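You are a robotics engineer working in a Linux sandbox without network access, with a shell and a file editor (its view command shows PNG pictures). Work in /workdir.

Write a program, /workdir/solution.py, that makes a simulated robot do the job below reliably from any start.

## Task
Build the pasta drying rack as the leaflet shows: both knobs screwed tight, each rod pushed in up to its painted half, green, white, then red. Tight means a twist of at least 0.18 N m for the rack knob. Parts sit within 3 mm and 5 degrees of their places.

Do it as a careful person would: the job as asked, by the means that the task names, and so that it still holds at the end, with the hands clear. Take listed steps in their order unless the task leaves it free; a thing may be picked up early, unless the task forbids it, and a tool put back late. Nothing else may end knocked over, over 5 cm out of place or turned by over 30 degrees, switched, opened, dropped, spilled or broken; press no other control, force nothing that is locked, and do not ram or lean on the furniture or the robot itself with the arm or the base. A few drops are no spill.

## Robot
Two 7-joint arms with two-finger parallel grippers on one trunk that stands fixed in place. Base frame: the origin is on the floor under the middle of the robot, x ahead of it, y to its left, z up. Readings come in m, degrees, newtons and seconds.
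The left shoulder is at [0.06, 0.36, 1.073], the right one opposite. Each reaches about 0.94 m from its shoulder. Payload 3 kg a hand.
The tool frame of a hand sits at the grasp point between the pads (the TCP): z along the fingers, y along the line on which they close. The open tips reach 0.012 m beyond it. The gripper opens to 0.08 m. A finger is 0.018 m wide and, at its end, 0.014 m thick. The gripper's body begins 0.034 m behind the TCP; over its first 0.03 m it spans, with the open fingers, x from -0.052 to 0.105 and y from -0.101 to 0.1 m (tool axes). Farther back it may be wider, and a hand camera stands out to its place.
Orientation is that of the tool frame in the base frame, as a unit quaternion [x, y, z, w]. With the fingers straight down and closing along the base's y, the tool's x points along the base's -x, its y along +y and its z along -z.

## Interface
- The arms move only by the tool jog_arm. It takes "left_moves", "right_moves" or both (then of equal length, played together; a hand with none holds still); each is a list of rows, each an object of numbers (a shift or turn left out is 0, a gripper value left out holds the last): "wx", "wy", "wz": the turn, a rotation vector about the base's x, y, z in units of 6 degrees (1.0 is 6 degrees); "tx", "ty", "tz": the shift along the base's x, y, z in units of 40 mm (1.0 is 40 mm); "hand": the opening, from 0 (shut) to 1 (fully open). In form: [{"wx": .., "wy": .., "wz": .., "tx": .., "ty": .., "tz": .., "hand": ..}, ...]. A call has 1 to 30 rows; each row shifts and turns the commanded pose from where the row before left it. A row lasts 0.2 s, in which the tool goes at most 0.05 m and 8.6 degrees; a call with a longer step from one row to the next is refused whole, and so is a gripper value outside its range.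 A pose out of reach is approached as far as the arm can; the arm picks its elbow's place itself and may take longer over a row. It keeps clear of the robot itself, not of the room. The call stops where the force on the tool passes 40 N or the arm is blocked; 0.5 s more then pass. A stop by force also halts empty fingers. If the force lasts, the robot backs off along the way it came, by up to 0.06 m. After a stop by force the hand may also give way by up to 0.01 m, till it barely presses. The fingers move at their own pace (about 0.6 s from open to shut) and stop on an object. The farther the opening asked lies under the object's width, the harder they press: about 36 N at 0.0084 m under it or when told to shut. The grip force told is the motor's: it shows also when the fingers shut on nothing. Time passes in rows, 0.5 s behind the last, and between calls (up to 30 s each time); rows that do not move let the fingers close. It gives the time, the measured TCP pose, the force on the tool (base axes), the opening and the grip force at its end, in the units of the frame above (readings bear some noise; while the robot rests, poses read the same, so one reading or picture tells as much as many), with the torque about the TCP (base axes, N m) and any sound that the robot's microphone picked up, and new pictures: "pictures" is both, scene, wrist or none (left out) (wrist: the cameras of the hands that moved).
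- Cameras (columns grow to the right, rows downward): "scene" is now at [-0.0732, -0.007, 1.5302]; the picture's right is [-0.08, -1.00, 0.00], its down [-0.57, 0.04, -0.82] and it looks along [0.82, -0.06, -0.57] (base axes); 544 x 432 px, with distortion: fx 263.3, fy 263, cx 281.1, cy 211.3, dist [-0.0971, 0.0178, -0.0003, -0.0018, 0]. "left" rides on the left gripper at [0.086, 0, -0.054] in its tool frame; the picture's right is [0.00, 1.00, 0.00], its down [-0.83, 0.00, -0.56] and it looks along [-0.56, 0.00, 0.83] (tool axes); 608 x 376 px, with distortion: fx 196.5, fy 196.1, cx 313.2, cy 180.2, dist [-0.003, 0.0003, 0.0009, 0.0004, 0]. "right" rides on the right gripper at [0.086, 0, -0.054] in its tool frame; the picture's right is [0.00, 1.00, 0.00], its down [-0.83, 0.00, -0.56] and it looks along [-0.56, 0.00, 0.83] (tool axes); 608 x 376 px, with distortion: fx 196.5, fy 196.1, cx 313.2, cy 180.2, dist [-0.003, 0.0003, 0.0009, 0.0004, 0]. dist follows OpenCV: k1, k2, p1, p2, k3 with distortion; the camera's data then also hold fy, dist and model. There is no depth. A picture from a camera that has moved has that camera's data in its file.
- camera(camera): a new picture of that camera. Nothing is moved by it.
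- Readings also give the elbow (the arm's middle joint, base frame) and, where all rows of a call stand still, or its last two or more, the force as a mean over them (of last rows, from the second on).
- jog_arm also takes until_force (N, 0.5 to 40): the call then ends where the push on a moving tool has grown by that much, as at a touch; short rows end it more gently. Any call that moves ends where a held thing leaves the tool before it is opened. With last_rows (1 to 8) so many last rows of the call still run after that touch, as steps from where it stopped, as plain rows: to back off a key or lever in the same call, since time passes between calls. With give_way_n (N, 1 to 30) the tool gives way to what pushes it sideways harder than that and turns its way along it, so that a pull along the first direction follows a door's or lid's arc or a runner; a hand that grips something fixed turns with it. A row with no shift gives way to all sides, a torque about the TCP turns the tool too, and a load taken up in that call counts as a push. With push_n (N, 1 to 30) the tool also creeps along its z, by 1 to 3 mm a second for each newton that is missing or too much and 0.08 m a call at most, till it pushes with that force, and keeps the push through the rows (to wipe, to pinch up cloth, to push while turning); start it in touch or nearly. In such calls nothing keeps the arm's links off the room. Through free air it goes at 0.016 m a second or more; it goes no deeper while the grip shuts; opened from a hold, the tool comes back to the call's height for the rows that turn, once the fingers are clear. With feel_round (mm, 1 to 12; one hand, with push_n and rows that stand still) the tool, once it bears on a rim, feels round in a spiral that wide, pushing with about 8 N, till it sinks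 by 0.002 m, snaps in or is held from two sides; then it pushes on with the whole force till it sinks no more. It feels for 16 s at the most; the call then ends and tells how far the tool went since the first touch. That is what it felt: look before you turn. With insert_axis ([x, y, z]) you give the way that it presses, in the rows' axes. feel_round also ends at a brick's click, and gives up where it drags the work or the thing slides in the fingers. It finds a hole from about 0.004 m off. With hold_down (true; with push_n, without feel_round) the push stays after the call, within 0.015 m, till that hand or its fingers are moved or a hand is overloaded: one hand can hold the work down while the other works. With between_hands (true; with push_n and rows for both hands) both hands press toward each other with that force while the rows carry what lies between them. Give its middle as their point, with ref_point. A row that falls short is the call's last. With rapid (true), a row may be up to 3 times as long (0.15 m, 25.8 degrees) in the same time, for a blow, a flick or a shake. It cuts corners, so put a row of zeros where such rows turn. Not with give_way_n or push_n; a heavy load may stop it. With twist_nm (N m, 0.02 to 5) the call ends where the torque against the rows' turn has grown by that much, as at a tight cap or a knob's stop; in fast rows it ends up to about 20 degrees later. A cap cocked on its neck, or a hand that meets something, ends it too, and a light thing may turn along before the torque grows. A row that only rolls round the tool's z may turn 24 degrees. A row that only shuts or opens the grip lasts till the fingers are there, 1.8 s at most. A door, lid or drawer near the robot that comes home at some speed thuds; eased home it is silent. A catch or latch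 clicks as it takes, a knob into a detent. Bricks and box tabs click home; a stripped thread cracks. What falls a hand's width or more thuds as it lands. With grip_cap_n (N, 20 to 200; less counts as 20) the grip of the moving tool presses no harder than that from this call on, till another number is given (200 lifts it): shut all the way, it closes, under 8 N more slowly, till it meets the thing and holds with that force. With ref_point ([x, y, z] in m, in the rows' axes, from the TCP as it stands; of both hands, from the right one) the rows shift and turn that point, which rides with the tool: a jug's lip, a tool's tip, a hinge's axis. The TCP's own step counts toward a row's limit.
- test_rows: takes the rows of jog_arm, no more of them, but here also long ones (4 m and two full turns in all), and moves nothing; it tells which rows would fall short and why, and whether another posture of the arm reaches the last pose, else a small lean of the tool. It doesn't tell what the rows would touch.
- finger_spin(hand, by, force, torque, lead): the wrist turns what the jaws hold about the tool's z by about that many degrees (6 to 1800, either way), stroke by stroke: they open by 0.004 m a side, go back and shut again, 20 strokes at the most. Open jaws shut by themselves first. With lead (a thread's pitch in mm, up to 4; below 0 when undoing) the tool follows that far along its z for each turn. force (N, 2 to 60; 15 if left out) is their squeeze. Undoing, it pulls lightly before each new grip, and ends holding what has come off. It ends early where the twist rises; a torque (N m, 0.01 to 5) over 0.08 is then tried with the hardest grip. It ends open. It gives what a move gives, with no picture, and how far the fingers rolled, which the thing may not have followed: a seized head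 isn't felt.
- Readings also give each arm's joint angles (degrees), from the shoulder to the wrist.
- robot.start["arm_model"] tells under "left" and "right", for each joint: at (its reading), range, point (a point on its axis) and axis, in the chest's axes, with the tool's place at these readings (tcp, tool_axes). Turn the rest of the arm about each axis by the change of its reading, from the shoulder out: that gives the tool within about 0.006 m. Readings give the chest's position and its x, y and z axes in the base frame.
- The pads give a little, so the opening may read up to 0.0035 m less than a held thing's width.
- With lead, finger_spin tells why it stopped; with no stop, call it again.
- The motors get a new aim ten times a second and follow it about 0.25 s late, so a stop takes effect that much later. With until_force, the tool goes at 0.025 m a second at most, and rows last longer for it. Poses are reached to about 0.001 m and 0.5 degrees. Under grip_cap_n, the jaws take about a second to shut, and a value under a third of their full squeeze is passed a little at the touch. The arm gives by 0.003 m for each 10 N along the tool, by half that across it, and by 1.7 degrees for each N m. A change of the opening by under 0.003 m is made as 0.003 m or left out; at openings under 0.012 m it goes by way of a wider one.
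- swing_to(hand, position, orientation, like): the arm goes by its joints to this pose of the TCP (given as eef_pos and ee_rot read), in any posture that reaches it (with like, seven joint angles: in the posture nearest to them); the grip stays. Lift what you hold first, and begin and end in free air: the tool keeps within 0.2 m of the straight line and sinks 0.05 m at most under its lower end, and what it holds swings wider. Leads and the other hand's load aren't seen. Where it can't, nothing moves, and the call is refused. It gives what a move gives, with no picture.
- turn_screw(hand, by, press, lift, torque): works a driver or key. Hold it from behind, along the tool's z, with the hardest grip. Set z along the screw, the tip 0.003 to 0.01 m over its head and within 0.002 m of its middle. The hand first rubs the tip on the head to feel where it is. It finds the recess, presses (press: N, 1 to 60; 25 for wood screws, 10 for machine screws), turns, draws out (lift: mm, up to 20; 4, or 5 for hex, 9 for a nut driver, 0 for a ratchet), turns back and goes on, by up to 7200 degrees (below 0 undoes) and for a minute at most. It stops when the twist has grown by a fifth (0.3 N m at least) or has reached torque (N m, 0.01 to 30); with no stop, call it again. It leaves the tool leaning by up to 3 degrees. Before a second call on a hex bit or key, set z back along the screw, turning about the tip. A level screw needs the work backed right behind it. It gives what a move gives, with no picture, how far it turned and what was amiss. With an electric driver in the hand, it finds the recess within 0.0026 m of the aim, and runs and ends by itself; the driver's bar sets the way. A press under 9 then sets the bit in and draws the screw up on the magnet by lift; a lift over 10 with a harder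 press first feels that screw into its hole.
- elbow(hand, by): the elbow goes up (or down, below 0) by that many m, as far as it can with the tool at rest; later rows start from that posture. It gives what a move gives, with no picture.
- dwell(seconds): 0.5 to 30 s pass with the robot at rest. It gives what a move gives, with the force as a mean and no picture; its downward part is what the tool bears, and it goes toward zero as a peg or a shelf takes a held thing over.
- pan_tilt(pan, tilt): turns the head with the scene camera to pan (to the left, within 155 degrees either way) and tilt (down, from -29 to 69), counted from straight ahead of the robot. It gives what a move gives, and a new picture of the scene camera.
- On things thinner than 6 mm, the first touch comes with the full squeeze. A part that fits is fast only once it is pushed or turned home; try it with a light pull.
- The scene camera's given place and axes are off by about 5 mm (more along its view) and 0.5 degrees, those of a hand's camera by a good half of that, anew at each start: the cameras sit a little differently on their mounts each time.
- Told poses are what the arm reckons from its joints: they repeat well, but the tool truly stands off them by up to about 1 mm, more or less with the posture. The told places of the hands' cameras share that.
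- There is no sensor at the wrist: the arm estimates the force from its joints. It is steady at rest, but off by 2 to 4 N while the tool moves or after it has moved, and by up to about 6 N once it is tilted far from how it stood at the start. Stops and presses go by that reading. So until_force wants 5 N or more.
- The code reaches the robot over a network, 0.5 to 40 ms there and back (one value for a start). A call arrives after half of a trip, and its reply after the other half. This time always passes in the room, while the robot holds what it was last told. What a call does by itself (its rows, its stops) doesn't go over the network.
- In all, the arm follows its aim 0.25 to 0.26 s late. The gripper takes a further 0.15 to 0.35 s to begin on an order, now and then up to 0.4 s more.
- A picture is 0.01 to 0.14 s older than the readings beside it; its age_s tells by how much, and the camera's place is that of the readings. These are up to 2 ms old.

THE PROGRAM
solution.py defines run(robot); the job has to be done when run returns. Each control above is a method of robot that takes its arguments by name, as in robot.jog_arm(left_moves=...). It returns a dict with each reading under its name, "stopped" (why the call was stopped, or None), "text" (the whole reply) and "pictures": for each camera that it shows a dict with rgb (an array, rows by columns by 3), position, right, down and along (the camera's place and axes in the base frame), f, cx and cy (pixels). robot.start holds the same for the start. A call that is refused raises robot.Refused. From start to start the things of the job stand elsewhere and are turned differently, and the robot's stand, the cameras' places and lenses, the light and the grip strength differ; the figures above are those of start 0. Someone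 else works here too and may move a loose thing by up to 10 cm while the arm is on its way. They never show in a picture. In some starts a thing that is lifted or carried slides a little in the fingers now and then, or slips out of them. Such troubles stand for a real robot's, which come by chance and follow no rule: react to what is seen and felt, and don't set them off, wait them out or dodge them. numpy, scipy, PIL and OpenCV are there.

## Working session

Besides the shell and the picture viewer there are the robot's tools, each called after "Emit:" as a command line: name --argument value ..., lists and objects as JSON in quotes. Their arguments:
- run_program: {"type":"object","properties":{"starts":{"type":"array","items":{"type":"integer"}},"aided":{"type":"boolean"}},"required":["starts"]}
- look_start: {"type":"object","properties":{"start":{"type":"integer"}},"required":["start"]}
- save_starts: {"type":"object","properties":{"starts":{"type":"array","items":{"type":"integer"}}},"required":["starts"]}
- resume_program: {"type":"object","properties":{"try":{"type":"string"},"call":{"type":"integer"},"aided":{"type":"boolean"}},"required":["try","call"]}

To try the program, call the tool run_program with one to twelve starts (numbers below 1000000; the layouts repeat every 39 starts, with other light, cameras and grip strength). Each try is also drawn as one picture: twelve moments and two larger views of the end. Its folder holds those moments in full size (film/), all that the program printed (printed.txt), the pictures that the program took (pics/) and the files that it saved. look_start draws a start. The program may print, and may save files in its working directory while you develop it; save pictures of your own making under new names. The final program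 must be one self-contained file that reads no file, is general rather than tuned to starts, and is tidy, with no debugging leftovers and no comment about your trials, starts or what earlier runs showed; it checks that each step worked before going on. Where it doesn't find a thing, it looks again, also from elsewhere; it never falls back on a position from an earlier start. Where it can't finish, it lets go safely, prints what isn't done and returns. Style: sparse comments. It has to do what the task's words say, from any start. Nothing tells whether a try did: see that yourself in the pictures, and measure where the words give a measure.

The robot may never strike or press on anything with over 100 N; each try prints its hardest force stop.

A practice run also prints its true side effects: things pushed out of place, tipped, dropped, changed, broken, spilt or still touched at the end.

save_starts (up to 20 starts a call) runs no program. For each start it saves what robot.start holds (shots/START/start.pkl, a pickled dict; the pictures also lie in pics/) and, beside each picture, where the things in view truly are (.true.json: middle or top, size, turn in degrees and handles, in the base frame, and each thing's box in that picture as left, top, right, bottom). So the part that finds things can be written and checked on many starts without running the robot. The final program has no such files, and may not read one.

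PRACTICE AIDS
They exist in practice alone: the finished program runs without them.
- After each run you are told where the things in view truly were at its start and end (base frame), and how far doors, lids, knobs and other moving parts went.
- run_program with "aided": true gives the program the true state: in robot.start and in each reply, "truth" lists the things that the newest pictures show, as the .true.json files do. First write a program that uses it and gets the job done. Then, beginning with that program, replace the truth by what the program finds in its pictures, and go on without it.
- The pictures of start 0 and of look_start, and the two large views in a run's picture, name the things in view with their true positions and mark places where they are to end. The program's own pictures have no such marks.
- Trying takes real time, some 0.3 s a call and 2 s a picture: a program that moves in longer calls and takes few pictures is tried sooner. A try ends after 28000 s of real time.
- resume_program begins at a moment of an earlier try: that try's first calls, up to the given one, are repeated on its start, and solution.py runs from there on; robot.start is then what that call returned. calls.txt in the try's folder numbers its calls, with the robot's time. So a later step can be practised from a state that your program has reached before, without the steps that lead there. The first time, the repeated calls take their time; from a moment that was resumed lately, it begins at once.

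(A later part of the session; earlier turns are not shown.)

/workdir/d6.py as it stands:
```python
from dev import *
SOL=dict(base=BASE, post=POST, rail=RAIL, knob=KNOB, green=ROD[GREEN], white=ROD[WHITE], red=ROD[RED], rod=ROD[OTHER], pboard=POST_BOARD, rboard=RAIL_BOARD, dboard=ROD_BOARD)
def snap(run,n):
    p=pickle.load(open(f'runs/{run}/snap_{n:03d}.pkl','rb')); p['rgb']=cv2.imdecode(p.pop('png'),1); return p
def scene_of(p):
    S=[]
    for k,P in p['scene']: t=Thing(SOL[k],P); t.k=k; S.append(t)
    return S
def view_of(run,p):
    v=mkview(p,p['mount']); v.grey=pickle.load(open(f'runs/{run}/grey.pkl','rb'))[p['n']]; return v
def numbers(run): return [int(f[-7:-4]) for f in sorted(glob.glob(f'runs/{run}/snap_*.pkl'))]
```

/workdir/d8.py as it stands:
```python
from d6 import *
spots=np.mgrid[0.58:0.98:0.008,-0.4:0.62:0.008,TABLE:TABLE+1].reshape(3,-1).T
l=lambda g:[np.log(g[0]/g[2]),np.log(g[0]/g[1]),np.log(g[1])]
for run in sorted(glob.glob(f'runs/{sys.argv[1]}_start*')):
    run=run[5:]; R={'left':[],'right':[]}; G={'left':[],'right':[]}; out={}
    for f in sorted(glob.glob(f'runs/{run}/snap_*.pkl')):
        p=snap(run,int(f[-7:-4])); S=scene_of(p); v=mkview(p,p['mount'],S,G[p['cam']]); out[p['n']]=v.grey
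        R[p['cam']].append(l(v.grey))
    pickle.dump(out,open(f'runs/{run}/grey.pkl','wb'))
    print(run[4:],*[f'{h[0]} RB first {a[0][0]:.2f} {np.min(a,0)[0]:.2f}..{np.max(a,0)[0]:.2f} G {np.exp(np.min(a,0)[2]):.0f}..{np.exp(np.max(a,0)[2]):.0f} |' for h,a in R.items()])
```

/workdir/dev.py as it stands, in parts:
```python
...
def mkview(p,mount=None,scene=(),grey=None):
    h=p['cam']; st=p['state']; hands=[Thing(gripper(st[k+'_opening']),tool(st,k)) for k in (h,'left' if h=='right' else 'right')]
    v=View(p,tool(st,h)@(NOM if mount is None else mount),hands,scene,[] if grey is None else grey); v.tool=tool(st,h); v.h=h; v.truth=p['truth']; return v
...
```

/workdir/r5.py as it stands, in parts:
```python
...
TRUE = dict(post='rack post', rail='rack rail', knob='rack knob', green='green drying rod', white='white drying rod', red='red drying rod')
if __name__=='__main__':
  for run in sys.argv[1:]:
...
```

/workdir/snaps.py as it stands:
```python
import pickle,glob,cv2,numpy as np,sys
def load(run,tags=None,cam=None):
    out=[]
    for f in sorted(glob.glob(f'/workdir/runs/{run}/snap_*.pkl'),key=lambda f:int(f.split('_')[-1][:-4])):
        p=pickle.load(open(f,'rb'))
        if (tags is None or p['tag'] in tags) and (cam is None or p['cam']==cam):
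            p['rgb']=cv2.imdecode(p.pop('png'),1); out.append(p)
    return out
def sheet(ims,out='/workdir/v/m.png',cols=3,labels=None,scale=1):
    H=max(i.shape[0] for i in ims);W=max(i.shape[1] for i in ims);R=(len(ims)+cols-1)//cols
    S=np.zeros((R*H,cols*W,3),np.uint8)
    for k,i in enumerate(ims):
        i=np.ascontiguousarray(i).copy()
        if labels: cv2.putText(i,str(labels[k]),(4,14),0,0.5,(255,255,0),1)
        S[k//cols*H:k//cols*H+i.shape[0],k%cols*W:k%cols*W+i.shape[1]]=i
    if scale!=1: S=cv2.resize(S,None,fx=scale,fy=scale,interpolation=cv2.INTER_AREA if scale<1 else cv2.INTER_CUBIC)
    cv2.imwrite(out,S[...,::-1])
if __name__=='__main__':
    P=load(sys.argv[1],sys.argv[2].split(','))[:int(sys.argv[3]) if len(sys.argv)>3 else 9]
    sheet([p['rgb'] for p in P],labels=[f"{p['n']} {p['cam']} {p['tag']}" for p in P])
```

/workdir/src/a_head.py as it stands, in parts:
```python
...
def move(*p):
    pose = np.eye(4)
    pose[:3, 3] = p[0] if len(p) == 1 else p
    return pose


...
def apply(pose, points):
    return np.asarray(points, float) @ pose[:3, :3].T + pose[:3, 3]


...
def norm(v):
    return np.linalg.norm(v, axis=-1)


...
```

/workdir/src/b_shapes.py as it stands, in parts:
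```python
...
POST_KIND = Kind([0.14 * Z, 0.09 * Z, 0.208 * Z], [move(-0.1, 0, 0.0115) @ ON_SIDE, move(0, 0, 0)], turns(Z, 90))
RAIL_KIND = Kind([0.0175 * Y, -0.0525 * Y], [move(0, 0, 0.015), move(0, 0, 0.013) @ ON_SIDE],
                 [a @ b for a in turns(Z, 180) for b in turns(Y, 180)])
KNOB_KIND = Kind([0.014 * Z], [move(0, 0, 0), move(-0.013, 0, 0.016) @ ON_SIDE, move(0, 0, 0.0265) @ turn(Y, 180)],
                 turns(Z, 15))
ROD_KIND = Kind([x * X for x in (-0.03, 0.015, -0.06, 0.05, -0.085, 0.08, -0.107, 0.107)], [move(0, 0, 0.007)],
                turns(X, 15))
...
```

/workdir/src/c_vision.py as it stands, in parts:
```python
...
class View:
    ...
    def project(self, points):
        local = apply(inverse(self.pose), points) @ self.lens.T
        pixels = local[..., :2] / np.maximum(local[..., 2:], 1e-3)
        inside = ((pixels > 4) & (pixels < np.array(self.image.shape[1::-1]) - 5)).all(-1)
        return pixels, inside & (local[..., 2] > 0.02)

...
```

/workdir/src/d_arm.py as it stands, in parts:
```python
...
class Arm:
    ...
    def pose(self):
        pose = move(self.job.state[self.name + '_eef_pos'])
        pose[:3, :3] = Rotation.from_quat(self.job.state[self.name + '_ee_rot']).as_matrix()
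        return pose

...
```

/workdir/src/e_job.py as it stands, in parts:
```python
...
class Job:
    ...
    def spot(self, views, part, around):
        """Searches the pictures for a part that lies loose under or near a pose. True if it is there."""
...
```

View /workdir/runs/024_start8/film.png

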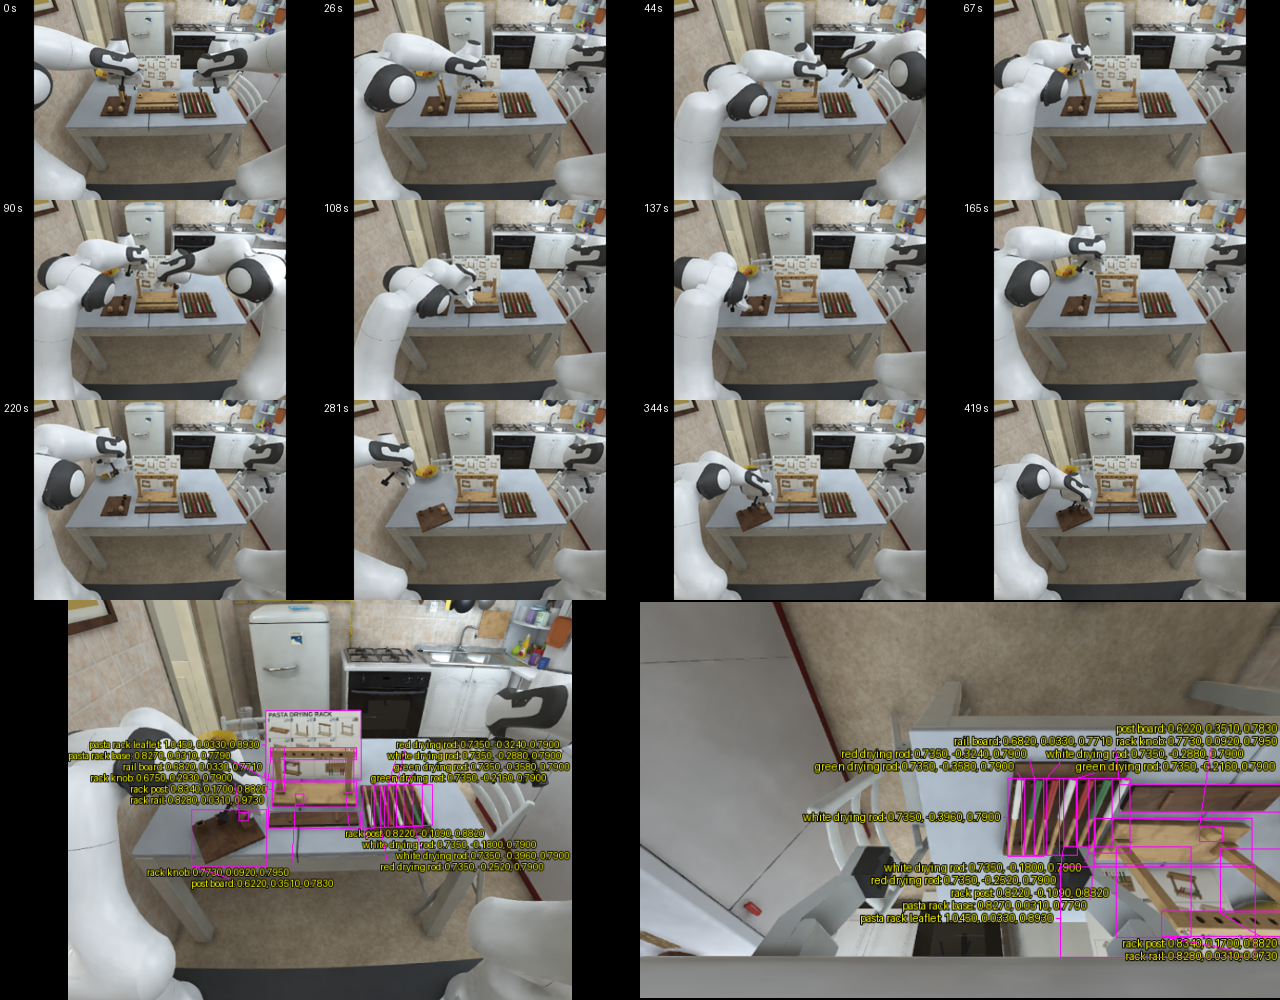

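```bash
cd /workdir; cat > lf.sh <<'EOF'
#!/bin/bash
# lf.sh rundir maxlines : log after first FAILED, compact
n=$(grep -n "FAILED" runs/$1/log.txt | head -1 | cut -d: -f1)
tail -n +$n runs/$1/log.txt | grep -v "look_down \[\|^[0-9]* look \| drop_build \[" | awk '/^      fit/{ if (prevfit) {cnt++; last=$0; next} prevfit=1; print; next} { if (cnt) print "      (+" cnt ")" last; cnt=0; prevfit=0; print}' | sed -E -e 's/ q \[[^]]*\]//' -e 's/stopped in row ([0-9]+) \((left|right) hand\): /STOP\1 /' -e 's/ Tz [^ ]+//' -e 's/ e \[[^]]*\] \[[^]]*\]//' -e 's/the force on the tool changed by as much as was asked.*/force/' -e 's/drop_build\///' -e 's/  +/ /g' | cut -c1-${3:-130} | head -${2:-40}
EOF
chmod +x lf.sh; ./lf.sh 024_start6 62; echo; ./lf.sh 024_start16 50
```

```text
FAILED let go on purpose
 fit 0.0s 0.00 knob d0.1 err[-60.3 -70.0 -33.4]
 (+35) fit 0.0s 0.00 knob d11.6 err[1.7 1.4 -6.5]
PLAN 1s left err[1.2 0.2 -0.2] hold [-1 0 11] [0.50 0.00 0.87] tool z [-0.39 -0.27 -0.88] x [-0.72 -0.50 0.48] to [640 613 786]
124 t169 l retrieve [563.2 165.2 1132.9] F [-0 1 1] o40.0 
125 t170 l retrieve [611.2 147.3 1069.6] F [0 -1 0] o40.0 
126 t182 l retrieve [611.7 147.0 820.2] F [-0 -2 2] o40.0 
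127 t182 l retrieve/pick [611.6 147.0 820.1] F [-0 -2 2] o40.0 
 fit 0.0s 1.00 knob d3.4 err[0.8 0.1 3.1]
130 t185 l retrieve/pick [611.2 146.4 778.3] F [-1 -2 2] o40.0 
131 t186 l retrieve/pick [611.2 146.4 778.2] F [-1 -2 2] o31.9 
132 t188 l retrieve [611.0 147.2 823.5] F [-1 -1 2] o0.0 STOP7 the held thing left the tool; the commanded pose is now the measure
FAILED a part slipped out of the fingers
 fit 0.1s 0.00 knob d1.6 err[30.0 9.7 -1.9]
 (+35) fit 0.1s 0.14 knob d2.2 err[-154.4 170.9 28.9]
PLAN 2s left err[-0.7 -0.7 -1.5] hold [0 0 14] [0.94 0.00 -0.34] tool z [-0.09 0.28 -0.96] x [0.32 -0.90 -0.29] to [660 429 794]
147 t217 l retrieve [556.7 146.4 1133.1] F [0 0 2] o40.0 
148 t222 l retrieve [581.5 136.3 1069.8] F [-0 -2 2] o40.0 
149 t233 l retrieve [581.2 136.3 820.6] F [-2 -0 4] o40.0 
150 t234 l retrieve/pick [581.2 136.3 820.6] F [-2 -0 4] o40.0 
 fit 0.0s 0.67 knob d4.9 err[-1.7 3.7 -3.2]
153 t236 l retrieve/pick [579.5 140.0 774.9] F [-0 -1 7] o40.3 
154 t237 l retrieve/pick [579.0 138.9 774.9] F [-3 -3 8] o27.0 
FAILED the grip missed
 fit 0.1s 1.00 knob d17.8 err[0.3 0.7 -0.6]
 (+35) fit 0.0s 0.00 knob d8.9 err[2.1 2.5 -5.6]
PLAN 11s left err[0.3 0.7 -0.6] hold [0 0 14] [0.00 0.00 -1.00] tool z [0.07 0.04 -1.00] x [-0.82 -0.57 -0.08] to [660 429 794]
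169 t276 l retrieve [579.9 137.0 1070.5] F [-1 -2 2] o40.0 
170 t286 l retrieve [580.8 136.8 820.7] F [-0 -2 3] o40.0 
171 t287 l retrieve/pick [580.7 136.8 820.8] F [-0 -2 3] o40.0 
 fit 0.0s 0.77 knob d1.6 err[0.5 0.3 0.6]
174 t290 l retrieve/pick [579.2 136.2 777.2] F [-0 -1 4] o40.0 
175 t291 l retrieve/pick [579.2 136.0 777.0] F [-0 0 4] o30.7 
176 t303 l retrieve [580.6 137.0 1060.7] F [-0 -1 -1] o30.7 
177 t304 l retrieve [580.5 136.9 1070.4] F [1 -0 -1] o30.7 
178 t308 l retrieve [557.4 146.9 1133.9] F [-0 0 0] o30.7 
180 t310 l retrieve/lay_down [660.2 430.3 1070.3] F [2 -0 2] o30.7 
181 t320 l retrieve/lay_down [660.4 429.8 852.5] F [-0 -0 3] o30.7 
 fit 0.1s 0.91 pboard d1.0 err[0.3 1.1] 0.0
 (+8) fit 0.0s 0.47 knob d7.5 err[-1.9 2.0 2.8] tilt89
184 t322 l retrieve/lay_down [664.1 425.8 847.3] F [-1 -1 2] o30.7 
185 t325 l retrieve/lay_down [664.8 426.2 812.1] F [-1 -0 2] o30.7 STOP11 force
186 t327 l retrieve/lay_down [665.9 424.8 851.4] F [-1 -2 1] o38.7 
187 t330 l retrieve/lay_down [480.8 500.2 1099.4] F [2 -1 0] o38.7 
 fit 0.1s 0.98 pboard d0.5 err[0.1 0.8] 0.1
 (+1) fit 0.0s 0.96 knob d4.6 err[-0.9 2.0 1.2]
194 t338 l start_knob/overview [630.3 204.7 1079.8] F [-1 1 0] o38.7 
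 fit 0.1s 0.97 base d1.5 err[0.0 0.9] 0.1
 (+1) fit 0.1s 0.94 pboard d1.2 err[-0.5 1.6] 0.0
197 t342 l set_knob/start_knob [641.4 451.5 996.0] F [1 -0 3] o55.5 
198 t343 l start_knob/pick [661.6 432.5 865.7] F [2 -2 1] o55.5 
 fit 0.0s 0.52 knob d1.0 err[-1.3 1.9 1.2]
201 t346 l start_knob/pick [660.4 431.3 816.3] F [0 -2 1] o55.5 
202 t348 l start_knob/pick [660.3 431.5 816.3] F [0 -2 1] o30.7 
203 t349 l set_knob/start_knob [660.0 431.6 856.0] F [0 0 1] o30.7 
 fit 0.0s 0.47 knob d4.7 err[-4.2 4.5 3.2]
 (+5) fit 0.0s 0.93 knob d3.9 err[-0.1 -0.4 1.9]
mount left [87.1 0.3 -52.1]
mount right [87.2 1.3 -57.6]

FAILED let go on purpose
 fit 0.0s 0.33 knob d4.8 err[-0.4 -22.6 -14.4]
 (+35) fit 0.1s 0.21 knob d3.9 err[-146.6 -104.7 -0.9]
FAILED a part lies where it cannot be taken
 fit 0.1s 0.82 knob d17.5 err[1.0 -1.4 -0.8]
 (+35) fit 0.1s 0.23 knob d5.6 err[-144.4 -95.9 3.1]
PLAN 1s left err[1.7 -0.5 -1.7] hold [-3 0 14] [1.00 0.00 -0.00] tool z [0.04 0.02 -1.00] x [-0.93 -0.36 -0.05] to [703 711 776]
149 t229 l retrieve [765.6 247.1 1070.3] F [-1 -0 -1] o40.2 
150 t239 l retrieve [766.5 247.0 836.6] F [-0 -0 -1] o40.2 
151 t240 l retrieve/pick [766.5 247.0 836.8] F [-0 -0 -1] o40.2 
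 fit 0.0s 0.61 knob d2.6 err[4.0 0.0 -1.7]
154 t242 l retrieve/pick [768.1 247.4 794.7] F [-4 -1 6] o40.2 
155 t243 l retrieve/pick [768.5 247.5 794.7] F [-1 -0 6] o26.5 
FAILED the grip missed
 fit 0.0s 0.50 knob d11.0 err[1.3 1.1 -11.6]
 (+35) fit 0.1s 1.00 knob d14.2 err[-0.5 0.4 -5.7]
PLAN 4s left err[0.5 -2.3 -1.3] hold [0 0 14] [0.98 0.17 -0.00] tool z [0.19 0.03 -0.98] x [-0.88 -0.45 -0.18] to [703 711 776]
170 t274 l retrieve [763.1 240.7 1072.5] F [-0 1 -1] o34.7 
171 t285 l retrieve [763.7 240.1 835.6] F [-0 0 -0] o34.7 
172 t286 l retrieve/pick [763.8 240.1 835.7] F [-1 0 -0] o34.7 
 fit 0.0s 0.80 knob d2.1 err[0.5 -1.4 0.5]
175 t288 l retrieve/pick [764.4 240.0 797.1] F [-4 1 11] o34.7 
176 t289 l retrieve/pick [764.9 240.1 796.8] F [-4 0 11] o26.5 
177 t301 l retrieve [764.2 240.2 1071.3] F [-1 1 -2] o26.5 
178 t305 l retrieve [592.3 269.2 1133.8] F [-0 -0 0] o26.5 
180 t311 l retrieve/lay_down [689.4 712.6 1071.5] F [-1 -1 -1] o26.5 
181 t321 l retrieve/lay_down [689.9 713.0 828.1] F [1 -0 -0] o26.5 
 fit 0.0s 0.49 knob d5.1 err[-0.7 -5.0 -2.7] tilt91
 (+7) fit 0.0s 0.28 knob d19.8 err[-2.3 -16.8 -11.1] tilt91
184 t323 l retrieve/lay_down [689.8 716.7 825.3] F [-1 -0 0] o26.5 
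185 t326 l retrieve/lay_down [689.9 716.5 783.0] F [1 -0 -0] o26.5 
186 t328 l retrieve/lay_down [690.9 722.7 822.4] F [1 -1 -1] o34.7 
187 t332 l retrieve/lay_down [481.4 501.3 1101.2] F [0 -0 -1] o34.7 
 fit 0.0s 0.96 knob d16.3 err[0.3 0.3 -3.5]
 (+35) fit 0.0s 0.40 knob d3.0 err[-11.9 8.4 28.8]
PLAN 6s left err[0.7 0.5 -3.7] hold [0 0 14] [0.00 0.00 -1.00] tool z [0.07 -0.01 -1.00] x [-0.98 0.20 -0.07] to [709 529 794]
196 t351 l retrieve [692.4 721.2 1071.4] F [0 0 -0] o39.8 
197 t362 l retrieve [692.4 721.2 819.3] F [-0 1 -1] o39.8 
198 t362 l retrieve/pick [692.4 721.2 819.3] F [0 1 -1] o39.8 
 fit 0.0s 0.79 knob d4.3 err[-0.1 -0.2 0.2]
201 t365 l retrieve/pick [689.3 720.3 776.9] F [-1 -0 2] o39.8 
202 t366 l retrieve/pick [690.0 720.3 776.4] F [-1 1 -1] o30.8 
203 t378 l retrieve [692.4 721.5 1052.8] F [0 0 -0] o30.8 
204 t379 l retrieve [692.1 721.8 1071.0] F [0 0 -0] o30.8 
205 t381 l retrieve [529.8 629.0 1134.0] F [0 -0 0] o30.8 
207 t385 l retrieve/lay_down [710.4 529.7 1071.8] F [-1 -0 -0] o30.8 
208 t394 l retrieve/lay_down [710.4 529.2 853.3] F [-0 -0 1] o30.8 
 fit 0.1s 1.00 pboard d2.3 err[0.7 -0.3] 0.1
 (+2) fit 0.0s 0.93 knob d2.6 err[-0.9 -1.2 1.6] tilt94
211 t397 l retrieve/lay_down [712.1 529.7 846.4] F [0 -1 0] o30.8 
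```

```bash
cd /workdir; export OMP_NUM_THREADS=1; python3 d8.py 024 > /dev/null; cat > y3.py <<'EOF'
# crops round the true place of a part: y3.py name run:n ...
from d6 import *
name=sys.argv[1]; tiles=[]
for a in sys.argv[2:]:
    run,n=a.split(':'); p=snap(run,int(n)); v=view_of(run,p)
    first=snap(run,numbers(run)[0])['truth']
    T=[t for t in p['truth'] if name in t['name']]
    t=max(T,key=lambda t:min([norm(np.array(t['centre'])-u['centre']) for u in first if name in u['name']]+[9]) if t['centre'][2]<0.85 else -1)
    px=v.project(np.array([t['centre']]))[0][0]; r=40 if name=='knob' else 90
    M=np.array([[160/r,0,160-px[0]*160/r],[0,160/r,160-px[1]*160/r]])
    im=cv2.warpAffine(v.image.astype(np.uint8),M,(320,320),flags=cv2.INTER_CUBIC)
    cv2.putText(im,'%s t%s'%(a[9:],t['tilt']),(4,14),0,.5,(255,255,0)); tiles.append(im); print(a,t['centre'],t['tilt'],t['yaw'])
while len(tiles)%4: tiles.append(tiles[0]*0)
cv2.imwrite('v/m.png',np.vstack([np.hstack(tiles[i:i+4]) for i in range(0,len(tiles),4)])[...,::-1])
EOF
grep -h "look left seek\|look left retrieve" runs/024_start16/log.txt | awk '{printf $1" "}'; echo;  grep -h "look left seek\|look left retrieve" runs/024_start6/log.txt | awk '{printf $1" "}'; echo; grep -h "look left seek\|look left retrieve" runs/021_start155/log.txt | awk '{printf $1" "}'
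```

```text
131 134 143 146 153 164 167 174 183 190 193 200 210 218 221 242 245 266 269 
118 121 129 141 144 152 163 166 173 183 190 193 
140 143 159 162 178 181 198 201 
```

```bash
cd /workdir; export OMP_NUM_THREADS=1; python3 y3.py knob 024_start8:119 024_start8:122 024_start16:131 024_start16:134 024_start16:153 024_start16:174 024_start16:190 024_start16:200 024_start6:141 024_start6:152 021_start155:140 021_start155:143
```

```text
024_start8:119 [0.773, 0.092, 0.795] 0 -123.0
024_start8:122 [0.773, 0.092, 0.795] 0 -123.0
024_start16:131 [0.764, 0.247, 0.79] 90 7.0
024_start16:134 [0.764, 0.247, 0.79] 90 7.0
024_start16:153 [0.764, 0.247, 0.79] 90 7.0
024_start16:174 [0.763, 0.242, 0.79] 90 20.0
024_start16:190 [0.69, 0.72, 0.776] 90 -98.0
024_start16:200 [0.69, 0.72, 0.776] 90 -98.0
024_start6:141 [0.581, 0.137, 0.776] 90 112.0
024_start6:152 [0.581, 0.137, 0.776] 90 112.0
021_start155:140 [0.864, 0.093, 0.795] 0 172.0
021_start155:143 [0.864, 0.093, 0.795] 0 172.0
```

View /workdir/v/m.png

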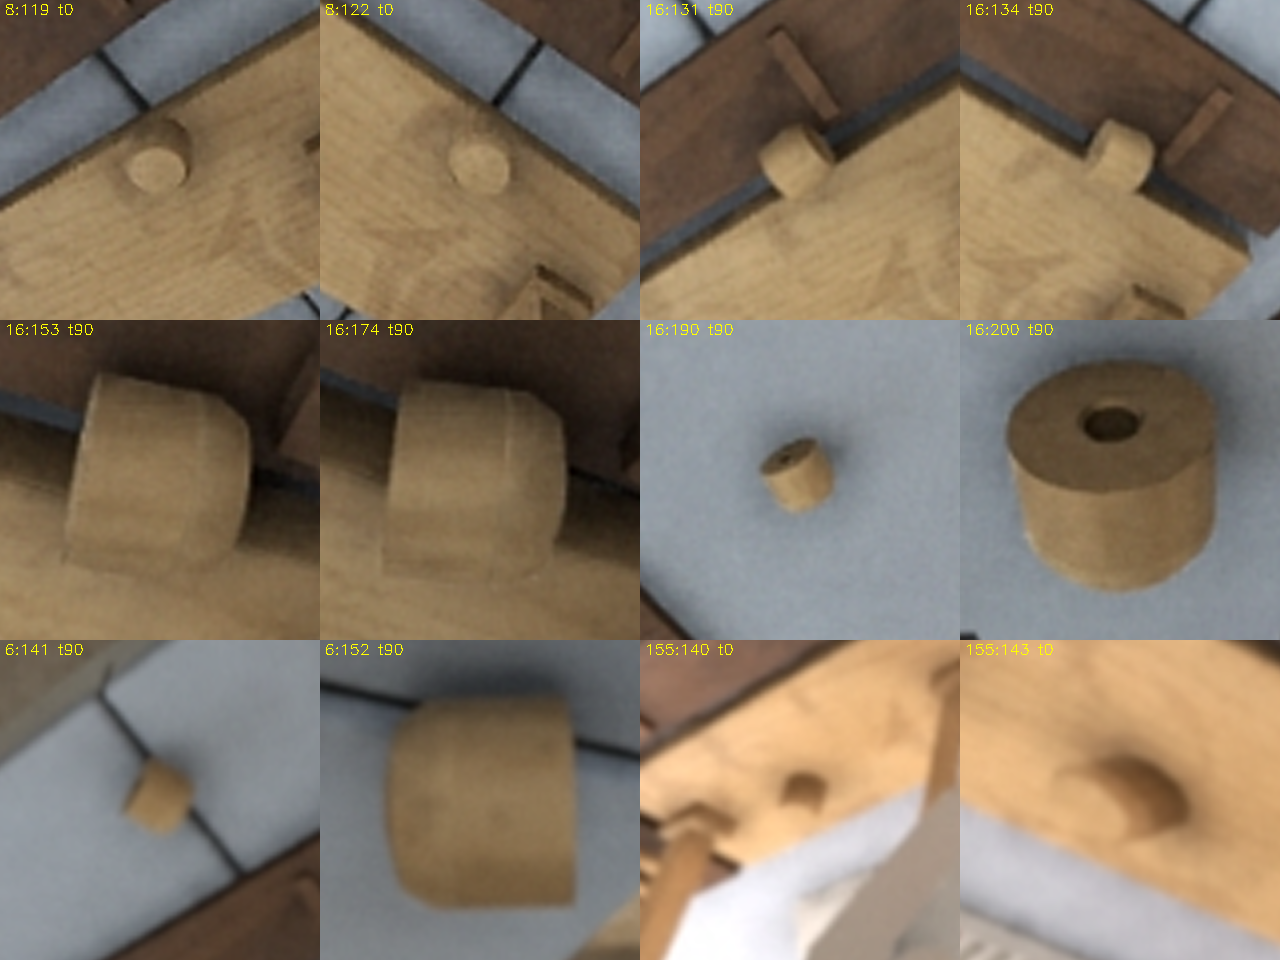

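```bash
cd /workdir; export OMP_NUM_THREADS=1; for s in 0 7 4 5 9; do echo -n "$s: "; grep -h "look .* seek\|look left retrieve\|FAILED\|PLAN" runs/024_start$s/log.txt | awk '/FAILED/{printf "F:"$4$5" ";next} /PLAN/{printf "PLAN ";next} {printf $1 substr($3,1,1)" "}' | cut -c1-260; echo; done
```

```text
0: F:onpurpose 43l 46l 49l 52l 57r 60r 64l 67l 71r 74r F:lieswhere 83r 86r 89r 92r 96l 99l 102l 105l 109r 112r F:islost 122l 125l 128l 131l 136r 139r 143l 146l 150r 153r F:islost 162r 165r 168r 171r 175l 178l 181l 184l 188r 191r F:islost 200l 203l 206l 209l 214r 

7: F:onpurpose 56r 59r 63l 66l 69l 72l 75l 78l 82r 85r F:islost 94l 97l 100l 103l 107r 110r 114l 117l 121r 124r F:islost 133r 136r 139r 142r 147l 150l 153l 156l 160r 163r F:islost 172l 175l 178l 181l 186r 189r 193l 196l 200r 203r F:lieswhere 212r 215r 218r 221r 2

4: F:onpurpose 94l 97l F:lieswhere 106l 109l F:lieswhere 118l 121l F:lieswhere 130l 133l F:lieswhere 142l 145l F:lieswhere 

5: F:onpurpose 93l 96l F:lieswhere 106l 109l F:lieswhere 118l 121l F:lieswhere 130l 133l F:lieswhere 142l 145l F:lieswhere 

9: F:onpurpose 109l 112l 115l 118l F:lieswhere 127l 130l F:lieswhere 139l 142l PLAN 153l 163l F:ora 170l 173l 
```

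```bash
cd /workdir; export OMP_NUM_THREADS=1; python3 y3.py post 024_start0:43 024_start0:46 024_start0:49 024_start0:52 024_start7:63 024_start7:66 024_start7:69 024_start7:72 >/dev/null; cp v/m.png v/m1.png; python3 y3.py "rack rail" 024_start4:94 024_start4:97 024_start5:93 024_start9:118; python3 -c "
import cv2,numpy as np
cv2.imwrite('v/m.png',np.vstack([cv2.imread('v/m1.png'),cv2.imread('v/m.png')]))"; grep "fit" runs/024_start0/log.txt | awk '{print $3,$4,$6,$7,$8}' | grep post | sort -r | head -8;  grep "fit" runs/024_start7/log.txt | awk '{print $3,$4,$6,$7,$8}' | grep post | sort -r | head -8
```

```text
024_start4:94 [0.732, 0.134, 0.78] 118 -90.0
024_start4:97 [0.732, 0.134, 0.78] 118 -90.0
024_start5:93 [0.732, 0.046, 0.78] 38 -90.0
024_start9:118 [0.804, 0.097, 0.797] 0 -90.0
1.00 post err[0.1 0.4 0.5]
0.91 post err[-94.5 -5.1 -20.2]
0.88 post err[-89.9 -10.3 -30.3]
0.79 post err[-114.0 -157.4 -10.3]
0.75 post err[-35.7 13.3 5.3]
0.72 post err[39.4 -425.3 -14.2]
0.71 post err[-36.6 3.8 -5.1]
0.68 post err[33.0 -424.0 -5.7]
1.00 post err[-7.2 0.3 5.1]
1.00 post err[-54.5 -82.5 -27.0]
1.00 post err[-53.9 -109.3 -24.9]
1.00 post err[-53.9 -109.2 -25.1]
1.00 post err[-53.6 -70.5 -26.6]
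1.00 post err[-1.4 0.6 1.6]
0.98 post err[-54.5 -92.2 -15.0]
0.98 post err[-53.6 -85.3 -23.2]
```

View /workdir/v/m.png

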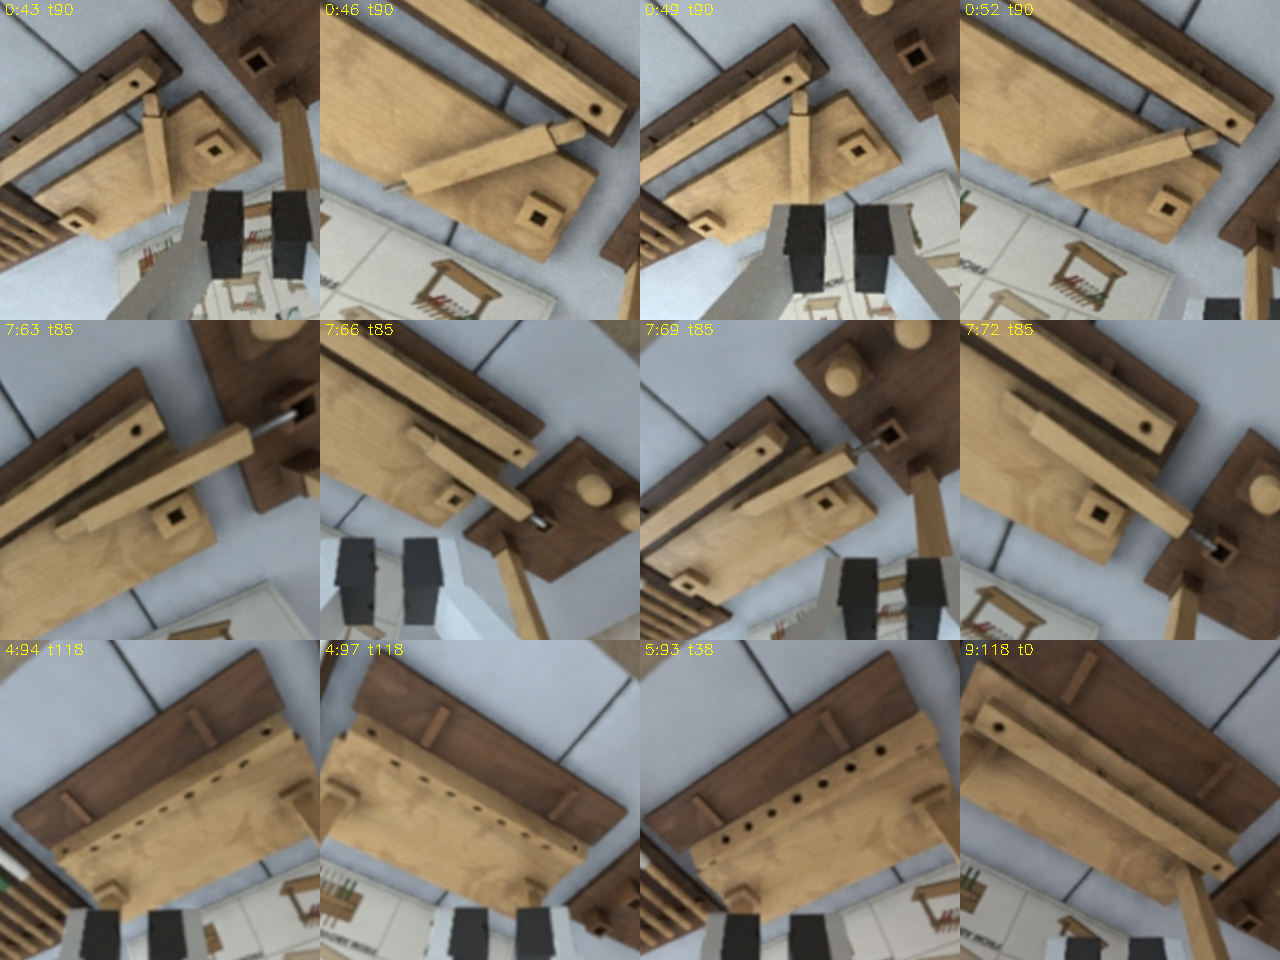

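```bash
cd /workdir; export OMP_NUM_THREADS=1; cat dev.py | head -40; cat > z0.py <<'EOF'
# list pairs of look_down views and the stray part's true place in recorded runs
from d6 import *
import os
cases=[]
for run in sorted(glob.glob('runs/0[12][0-9]_start*')):
    run=run[5:]
    if int(run[:3])<18 or run[:3] in('022',) or not os.path.exists(f'runs/{run}/grey.pkl'): continue
    N=[int(l.split()[0]) for l in open(f'runs/{run}/log.txt') if re.match(r'\d+ look \w+ \S*look_down',l)] if (re:=__import__('re')) else 0
    pairs=[(a,b) for a,b in zip(N,N[1:]) if b==a+3]
    used=set(); P=[]
    for a,b in pairs:
        if a in used: continue
        used|={a,b}; P.append((a,b))
    seen=set()
    for a,b in P:
        p=snap(run,a); S=scene_of(p)
        names=dict(post='rack post',knob='rack knob',rail='rack rail',green='green drying rod',white='white drying rod',red='red drying rod')
        off=lambda t:Z*dict(post=0.1145,knob=0.0135).get(t.k,0)
        q=snap(run,b); T={(x['name'],tuple(x['centre'])):x for x in p['truth']+q['truth']}.values()
        tool=mkview(p,p['mount']).hands[0].pose; spot=apply(tool,(-0.1,0,0))
        # the stray one is the modelled part that floats or has no true twin
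        stray=[]
        for i,t in enumerate(S):
            if t.k not in names: continue
            d=[norm(np.array(x['centre'])-apply(t.pose,off(t))) for x in T if x['name']==names[t.k]]
            stray.append((min(d+[0.02]),i))
        loose=[x for x in T if x['name'] in names.values() and x['centre'][2]<0.83 and all(norm(np.array(x['centre'])-apply(t.pose,off(t)))>0.012 for t in S if names.get(t.k)==x['name'])]
        key=(tuple(np.round(spot[:2],2)),tuple(tuple(np.round(x['centre'],2)) for x in loose))
        if key in seen or not loose: continue
        seen.add(key); x=loose[0]
        i=max((d,i) for d,i in stray if names[S[i].k]==x['name'])[1]
        cases.append(dict(run=run,n=(a,b),index=i,true=x,spot=spot))
        print(run,a,S[i].k,x['centre'],x['tilt'],'dist %.2f'%norm((np.array(x['centre'])-spot)[:2]))
pickle.dump(cases,open('cases.pkl','wb'))
EOF
python3 z0.py | awk '{k=$1; if (k!=p) printf "\n%s %s %s%s%s t%s:",$1,$3,$4,$5,$6,$7; printf " %s(%s)",$2,$9; p=k}'
```

```text
import glob,pickle,json,sys,time
src=''.join(open(f).read() for f in sorted(glob.glob('/workdir/src/[a-z]_*.py')))
exec(compile(src,'solution','exec'))
np.set_printoptions(precision=2, suppress=True, linewidth=200)
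from snaps import load,sheet
def true_things(truth):
    out={}
    for t in truth:
        n=t['name']; c=np.array(t['centre']); R=turn(Z,t['yaw']+90); s=None
        if n=='pasta rack base': s,dz=BASE,None
        elif n=='post board': s,dz=POST_BOARD,None
        elif n=='rail board': s,dz=RAIL_BOARD,None
        elif n=='rod board': s,dz=ROD_BOARD,None
        elif n=='rack post': s,dz=POST,-0.1145
        elif n=='rack rail': s,dz=RAIL,0
        elif n=='rack knob': s,dz=KNOB,-0.0135
        elif 'drying rod' in n: s,dz=ROD[dict(green=GREEN,white=WHITE,red=RED)[n.split()[0]]],0; R=R@turn(Y,90-t['tilt'])
        if s is None: continue
        if dz is None: c[2]=TABLE
        else: c[2]+=dz
        th=Thing(s,move(c)@R); th.name=n; th.true=th.pose.copy(); out.setdefault(n.replace('pasta ','').replace('rack ','').replace(' drying rod',''),[]).append(th)
    return out
def flat(T): return [t for v in T.values() for t in v]
def shot(i,cam):
    d=pickle.load(open(f'/workdir/shots/{i}/start.pkl','rb')); p=dict(d['pictures'][cam]); p['cam']=cam; p['state']=d
    p['truth']=json.load(open(f'/workdir/shots/{i}/pics/000_{cam}.true.json'))['things']; return p
GREY=np.array([140,143,150],np.float32)
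def draw(view,things,scene,z=2,box=None):
    im=cv2.resize(np.clip(view.image,0,255).astype(np.uint8),None,fx=z,fy=z,interpolation=cv2.INTER_CUBIC)
    for t in things:
        e=Edges(view,t,scene,3)
        if not len(e.points): continue
        best=e.score[:,3:10].max(1)
        for p,b,c in zip(e.pixels,best,e.clear):
            cv2.circle(im,tuple(np.rint(((p+.5)*z-.5)*16).astype(int)),14,((0,255,0) if b>0.2 else (255,0,0)) if c else ((0,200,255) if b>0.2 else (255,0,255)),-1,cv2.LINE_AA,4)
    return im if box is None else im[box[1]*z:box[3]*z,box[0]*z:box[2]*z]
def tool(st,h):
    P=move(st[h+'_eef_pos']); P[:3,:3]=Rotation.from_quat(st[h+'_ee_rot']).as_matrix(); return P
def delta(a,b):
    d=inverse(a)@b; return np.r_[d[:3,3]*1000,Rotation.from_matrix(d[:3,:3]).as_rotvec(degrees=True)]

018_start1 white [0.729,-0.259,0.786] t87: 42(0.02)
018_start10 red [0.645,-0.151,0.793] t102: 42(0.09)
018_start16 rail [0.681,0.183,0.775] t0: 42(0.05)
018_start23 white [0.702,0.066,0.811] t112: 41(0.17) 48(0.02) 73(0.20) 79(0.40) 86(0.28) 124(0.27) 138(0.17)
018_start3 knob [0.66,0.477,0.807] t0: 41(0.00)
018_start5 knob [0.675,0.34,0.79] t90: 42(0.04)
018_start6 rail [0.681,0.084,0.797] t0: 41(0.00)
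018_start8 green [0.736,-0.215,0.79] t90: 41(0.00)
018_start9 knob [0.68,0.353,0.807] t0: 42(0.02)
019_start0 post [0.622,0.241,0.772] t90: 42(0.13)
019_start1 white [0.687,-0.276,0.787] t87: 42(0.04)
019_start10 red [0.644,-0.151,0.793] t102: 42(0.09)
019_start16 rail [0.681,0.181,0.775] t0: 42(0.05)
019_start23 white [0.682,-0.049,0.768] t90: 41(0.11)
019_start3 knob [0.59,0.477,0.773] t0: 42(0.07)
019_start5 knob [0.659,0.335,0.79] t86: 42(0.04)
019_start6 rail [0.734,0.109,0.775] t0: 42(0.06) 48(0.09) 128(0.04) 134(0.19) 146(0.27) 153(0.41) 171(0.19) 183(0.28)
019_start7 post [0.887,0.22,0.772] t90: 71(0.08)
019_start8 green [0.734,-0.206,0.785] t87: 41(0.01)
019_start9 knob [0.681,0.353,0.807] t0: 42(0.02)
020_start0 post [0.524,0.334,0.772] t96: 42(0.22) 49(0.53) 56(0.23) 95(0.08)
020_start3 knob [0.589,0.478,0.773] t0: 42(0.07) 59(0.11)
020_start7 post [0.639,0.335,0.781] t98: 65(0.16)
020_start8 green [0.735,-0.206,0.785] t87: 41(0.01)
020_start9 knob [0.681,0.353,0.807] t0: 42(0.02)
021_start124 green [0.809,-0.356,0.792] t91: 419(0.00) 573(0.01)
021_start136 rail [0.667,0.225,0.79] t98: 91(0.02) 97(0.15) 109(0.34) 116(0.32) 128(0.02) 134(0.15) 146(0.34) 187(0.02)
021_start142 green [0.784,-0.264,0.792] t91: 386(0.01) 554(0.03)
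021_start150 green [0.735,-0.277,0.786] t87: 337(0.02)
021_start155 knob [0.864,0.093,0.795] t0: 140(0.42) 147(0.16) 166(0.16)
023_start0 post [0.737,0.102,0.772] t90: 43(0.20)
023_start1 post [0.816,0.223,0.772] t90: 68(0.07)
023_start10 knob [0.772,0.573,0.773] t180: 118(0.15) 137(0.15)
023_start4 rail [0.68,0.159,0.794] t177: 94(0.03)
023_start5 rail [0.784,0.032,0.797] t180: 94(0.10)
023_start6 knob [0.694,0.286,0.776] t90: 118(0.09)
023_start7 post [0.746,0.184,0.793] t93: 56(0.30) 75(0.20) 87(0.19) 111(0.18)
023_start8 knob [0.773,0.084,0.795] t0: 127(0.04) 134(0.20) 141(0.32) 147(0.27) 155(0.37)
023_start9 rail [0.784,0.122,0.797] t0: 108(0.07) 114(0.07)
024_start0 post [0.795,0.099,0.794] t90: 43(0.21) 49(0.15) 57(0.21) 64(0.26) 71(0.39) 89(0.31)
024_start1 post [0.815,0.221,0.772] t90: 68(0.08)
024_start10 knob [0.832,0.57,0.776] t86: 118(0.20)
024_start16 knob [0.764,0.247,0.79] t90: 131(0.02) 242(0.00)
024_start3 post [0.925,0.449,0.779] t95: 68(0.13)
024_start4 rail [0.732,0.134,0.78] t118: 94(0.05)
024_start5 rail [0.732,0.046,0.78] t38: 93(0.05)
024_start6 knob [0.609,0.146,0.773] t180: 118(0.13) 141(0.03)
024_start7 post [0.781,0.174,0.801] t85: 56(0.29) 63(0.15) 69(0.12) 75(0.18) 82(0.46) 121(0.46) 218(0.37)
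024_start8 knob [0.773,0.092,0.795] t0: 119(0.03) 126(0.20) 133(0.31) 139(0.26) 166(0.31) 186(0.34) 208(0.34) 232(0.33)
024_start9 rail [0.804,0.097,0.797] t0: 109(0.07) 115(0.04) 139(0.07)
```

```bash
cd /workdir; export OMP_NUM_THREADS=1; sed -n 40,60p dev.py; cat > z1.py <<'EOF'
# offline test of spot() on recorded drops: z1.py [filter] ; uses src
from d6 import *
from multiprocessing import Pool
KIND=dict(post=POST_KIND,knob=KNOB_KIND,rail=RAIL_KIND,green=ROD_KIND,white=ROD_KIND,red=ROD_KIND)
def setup(c):
    run=c['run']; p,q=(snap(run,n) for n in c['n']); S=scene_of(q); part=S[c['index']]; part.kind=KIND[part.k]
    views=[view_of(run,p),view_of(run,q)]
    j=Job.__new__(Job); j.scene=S; j.base=S[0]; j.boards=[t for t in S if 'board' in t.k]
    part.pose=move(0.3,0,1.2)
    return j,views,part
def axis_tilt(part):
    a=part.pose[:3,0] if part.k in('green','white','red') else part.pose[:3,2]
    return np.degrees(np.arccos(a[2]))
def one(c):
    j,views,part=setup(c); t0=time.process_time()
    found=j.spot(views,part,move(c['spot'][0],c['spot'][1],1.0))
    x=c['true']; e=(apply(part.pose,Z*dict(post=0.1145,knob=0.0135).get(part.k,0))-x['centre'])*1000
    d=norm((np.array(x['centre'])-c['spot'])[:2]); t=axis_tilt(part); dt=abs(t-x['tilt'])
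    if part.k=='rail': dt=min(abs(t-x['tilt']),abs(180-t-x['tilt']))
    res='miss' if not found else 'FALSE' if norm(e)>15 else 'tilt' if dt>20 else 'ok'
    if res=='miss' and d>0.19: res='far'
    return res,'%s:%d %s d%.2f t%d %s e%.0f dt%.0f s%s %.0fs'%(c['run'].replace('_start',':'),c['n'][0],part.k,d,x['tilt'],res,norm(e),dt,getattr(j,'why',''),time.process_time()-t0)
if __name__=='__main__':
    C=pickle.load(open('cases.pkl','rb'))
    if len(sys.argv)>1: C=[c for c in C if any(k in '%s:%d'%(c['run'].replace('_start',':'),c['n'][0]) for k in sys.argv[1:])]
    with Pool(2) as P: R=P.map(one,C,1)
    print(collections.Counter(r for r,_ in R))
    open('z1.txt','w').write('\n'.join(l for r,l in R))
    for r,l in R:
        if r not in('ok','far') or len(sys.argv)>1: print(l)
EOF
time python3 z1.py
```

```text
    d=inverse(a)@b; return np.r_[d[:3,3]*1000,Rotation.from_matrix(d[:3,:3]).as_rotvec(degrees=True)]
NOM=np.eye(4); NOM[:3]=[[0,-0.8267,-0.5626,0.086],[1,0,0,0],[0,-0.5626,0.8267,-0.054]]
def mkview(p,mount=None,scene=(),grey=None):
    h=p['cam']; st=p['state']; hands=[Thing(gripper(st[k+'_opening']),tool(st,k)) for k in (h,'left' if h=='right' else 'right')]
    v=View(p,tool(st,h)@(NOM if mount is None else mount),hands,scene,[] if grey is None else grey); v.tool=tool(st,h); v.h=h; v.truth=p['truth']; return v
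def mount_of(v): return inverse(v.tool)@v.pose
Counter({'ok': 47, 'far': 25, 'miss': 16, 'FALSE': 15, 'tilt': 6})
018:10:42 red d0.09 t102 tilt e1 dt24 s 2s
018:23:41 white d0.17 t112 miss e563 dt22 s 2s
018:23:48 white d0.02 t112 miss e563 dt22 s 2s
018:23:138 white d0.17 t112 miss e563 dt22 s 2s
019:10:42 red d0.09 t102 tilt e1 dt24 s 2s
019:6:42 rail d0.06 t0 miss e617 dt0 s 5s
020:0:56 post d0.23 t96 FALSE e36 dt11 s 3s
020:0:95 post d0.08 t96 FALSE e36 dt10 s 3s
021:155:147 knob d0.16 t0 miss e708 dt0 s 4s
021:155:166 knob d0.16 t0 miss e708 dt0 s 4s
023:10:118 knob d0.15 t180 tilt e5 dt179 s 4s
023:6:118 knob d0.09 t90 tilt e3 dt87 s 4s
023:7:56 post d0.30 t93 FALSE e84 dt9 s 4s
023:7:75 post d0.20 t93 FALSE e78 dt0 s 4s
023:7:87 post d0.19 t93 miss e710 dt93 s 4s
023:7:111 post d0.18 t93 FALSE e77 dt2 s 4s
023:8:127 knob d0.04 t0 miss e637 dt0 s 4s
023:8:155 knob d0.37 t0 FALSE e437 dt2 s 4s
023:9:108 rail d0.07 t0 miss e642 dt0 s 5s
023:9:114 rail d0.07 t0 miss e642 dt0 s 5s
024:0:49 post d0.15 t90 miss e725 dt90 s 3s
024:0:89 post d0.31 t90 FALSE e204 dt88 s 3s
024:10:118 knob d0.20 t86 tilt e4 dt81 s 4s
024:6:118 knob d0.13 t180 tilt e5 dt179 s 4s
024:7:56 post d0.29 t85 FALSE e125 dt3 s 3s
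024:7:63 post d0.15 t85 miss e725 dt85 s 4s
024:7:69 post d0.12 t85 miss e725 dt85 s 3s
024:7:75 post d0.18 t85 miss e725 dt85 s 3s
024:7:218 post d0.37 t85 FALSE e230 dt6 s 3s
024:8:119 knob d0.03 t0 miss e638 dt0 s 4s
024:8:133 knob d0.31 t0 FALSE e299 dt3 s 4s
024:8:139 knob d0.26 t0 FALSE e207 dt2 s 4s
024:8:166 knob d0.31 t0 FALSE e309 dt2 s 3s
024:8:208 knob d0.34 t0 FALSE e129 dt0 s 4s
024:9:109 rail d0.07 t0 miss e653 dt0 s 5s
024:9:115 rail d0.04 t0 FALSE e20 dt77 s 5s
024:9:139 rail d0.07 t0 FALSE e20 dt89 s 5s
real	3m29.911s
user	6m39.459s
sys	0m3.240s
```

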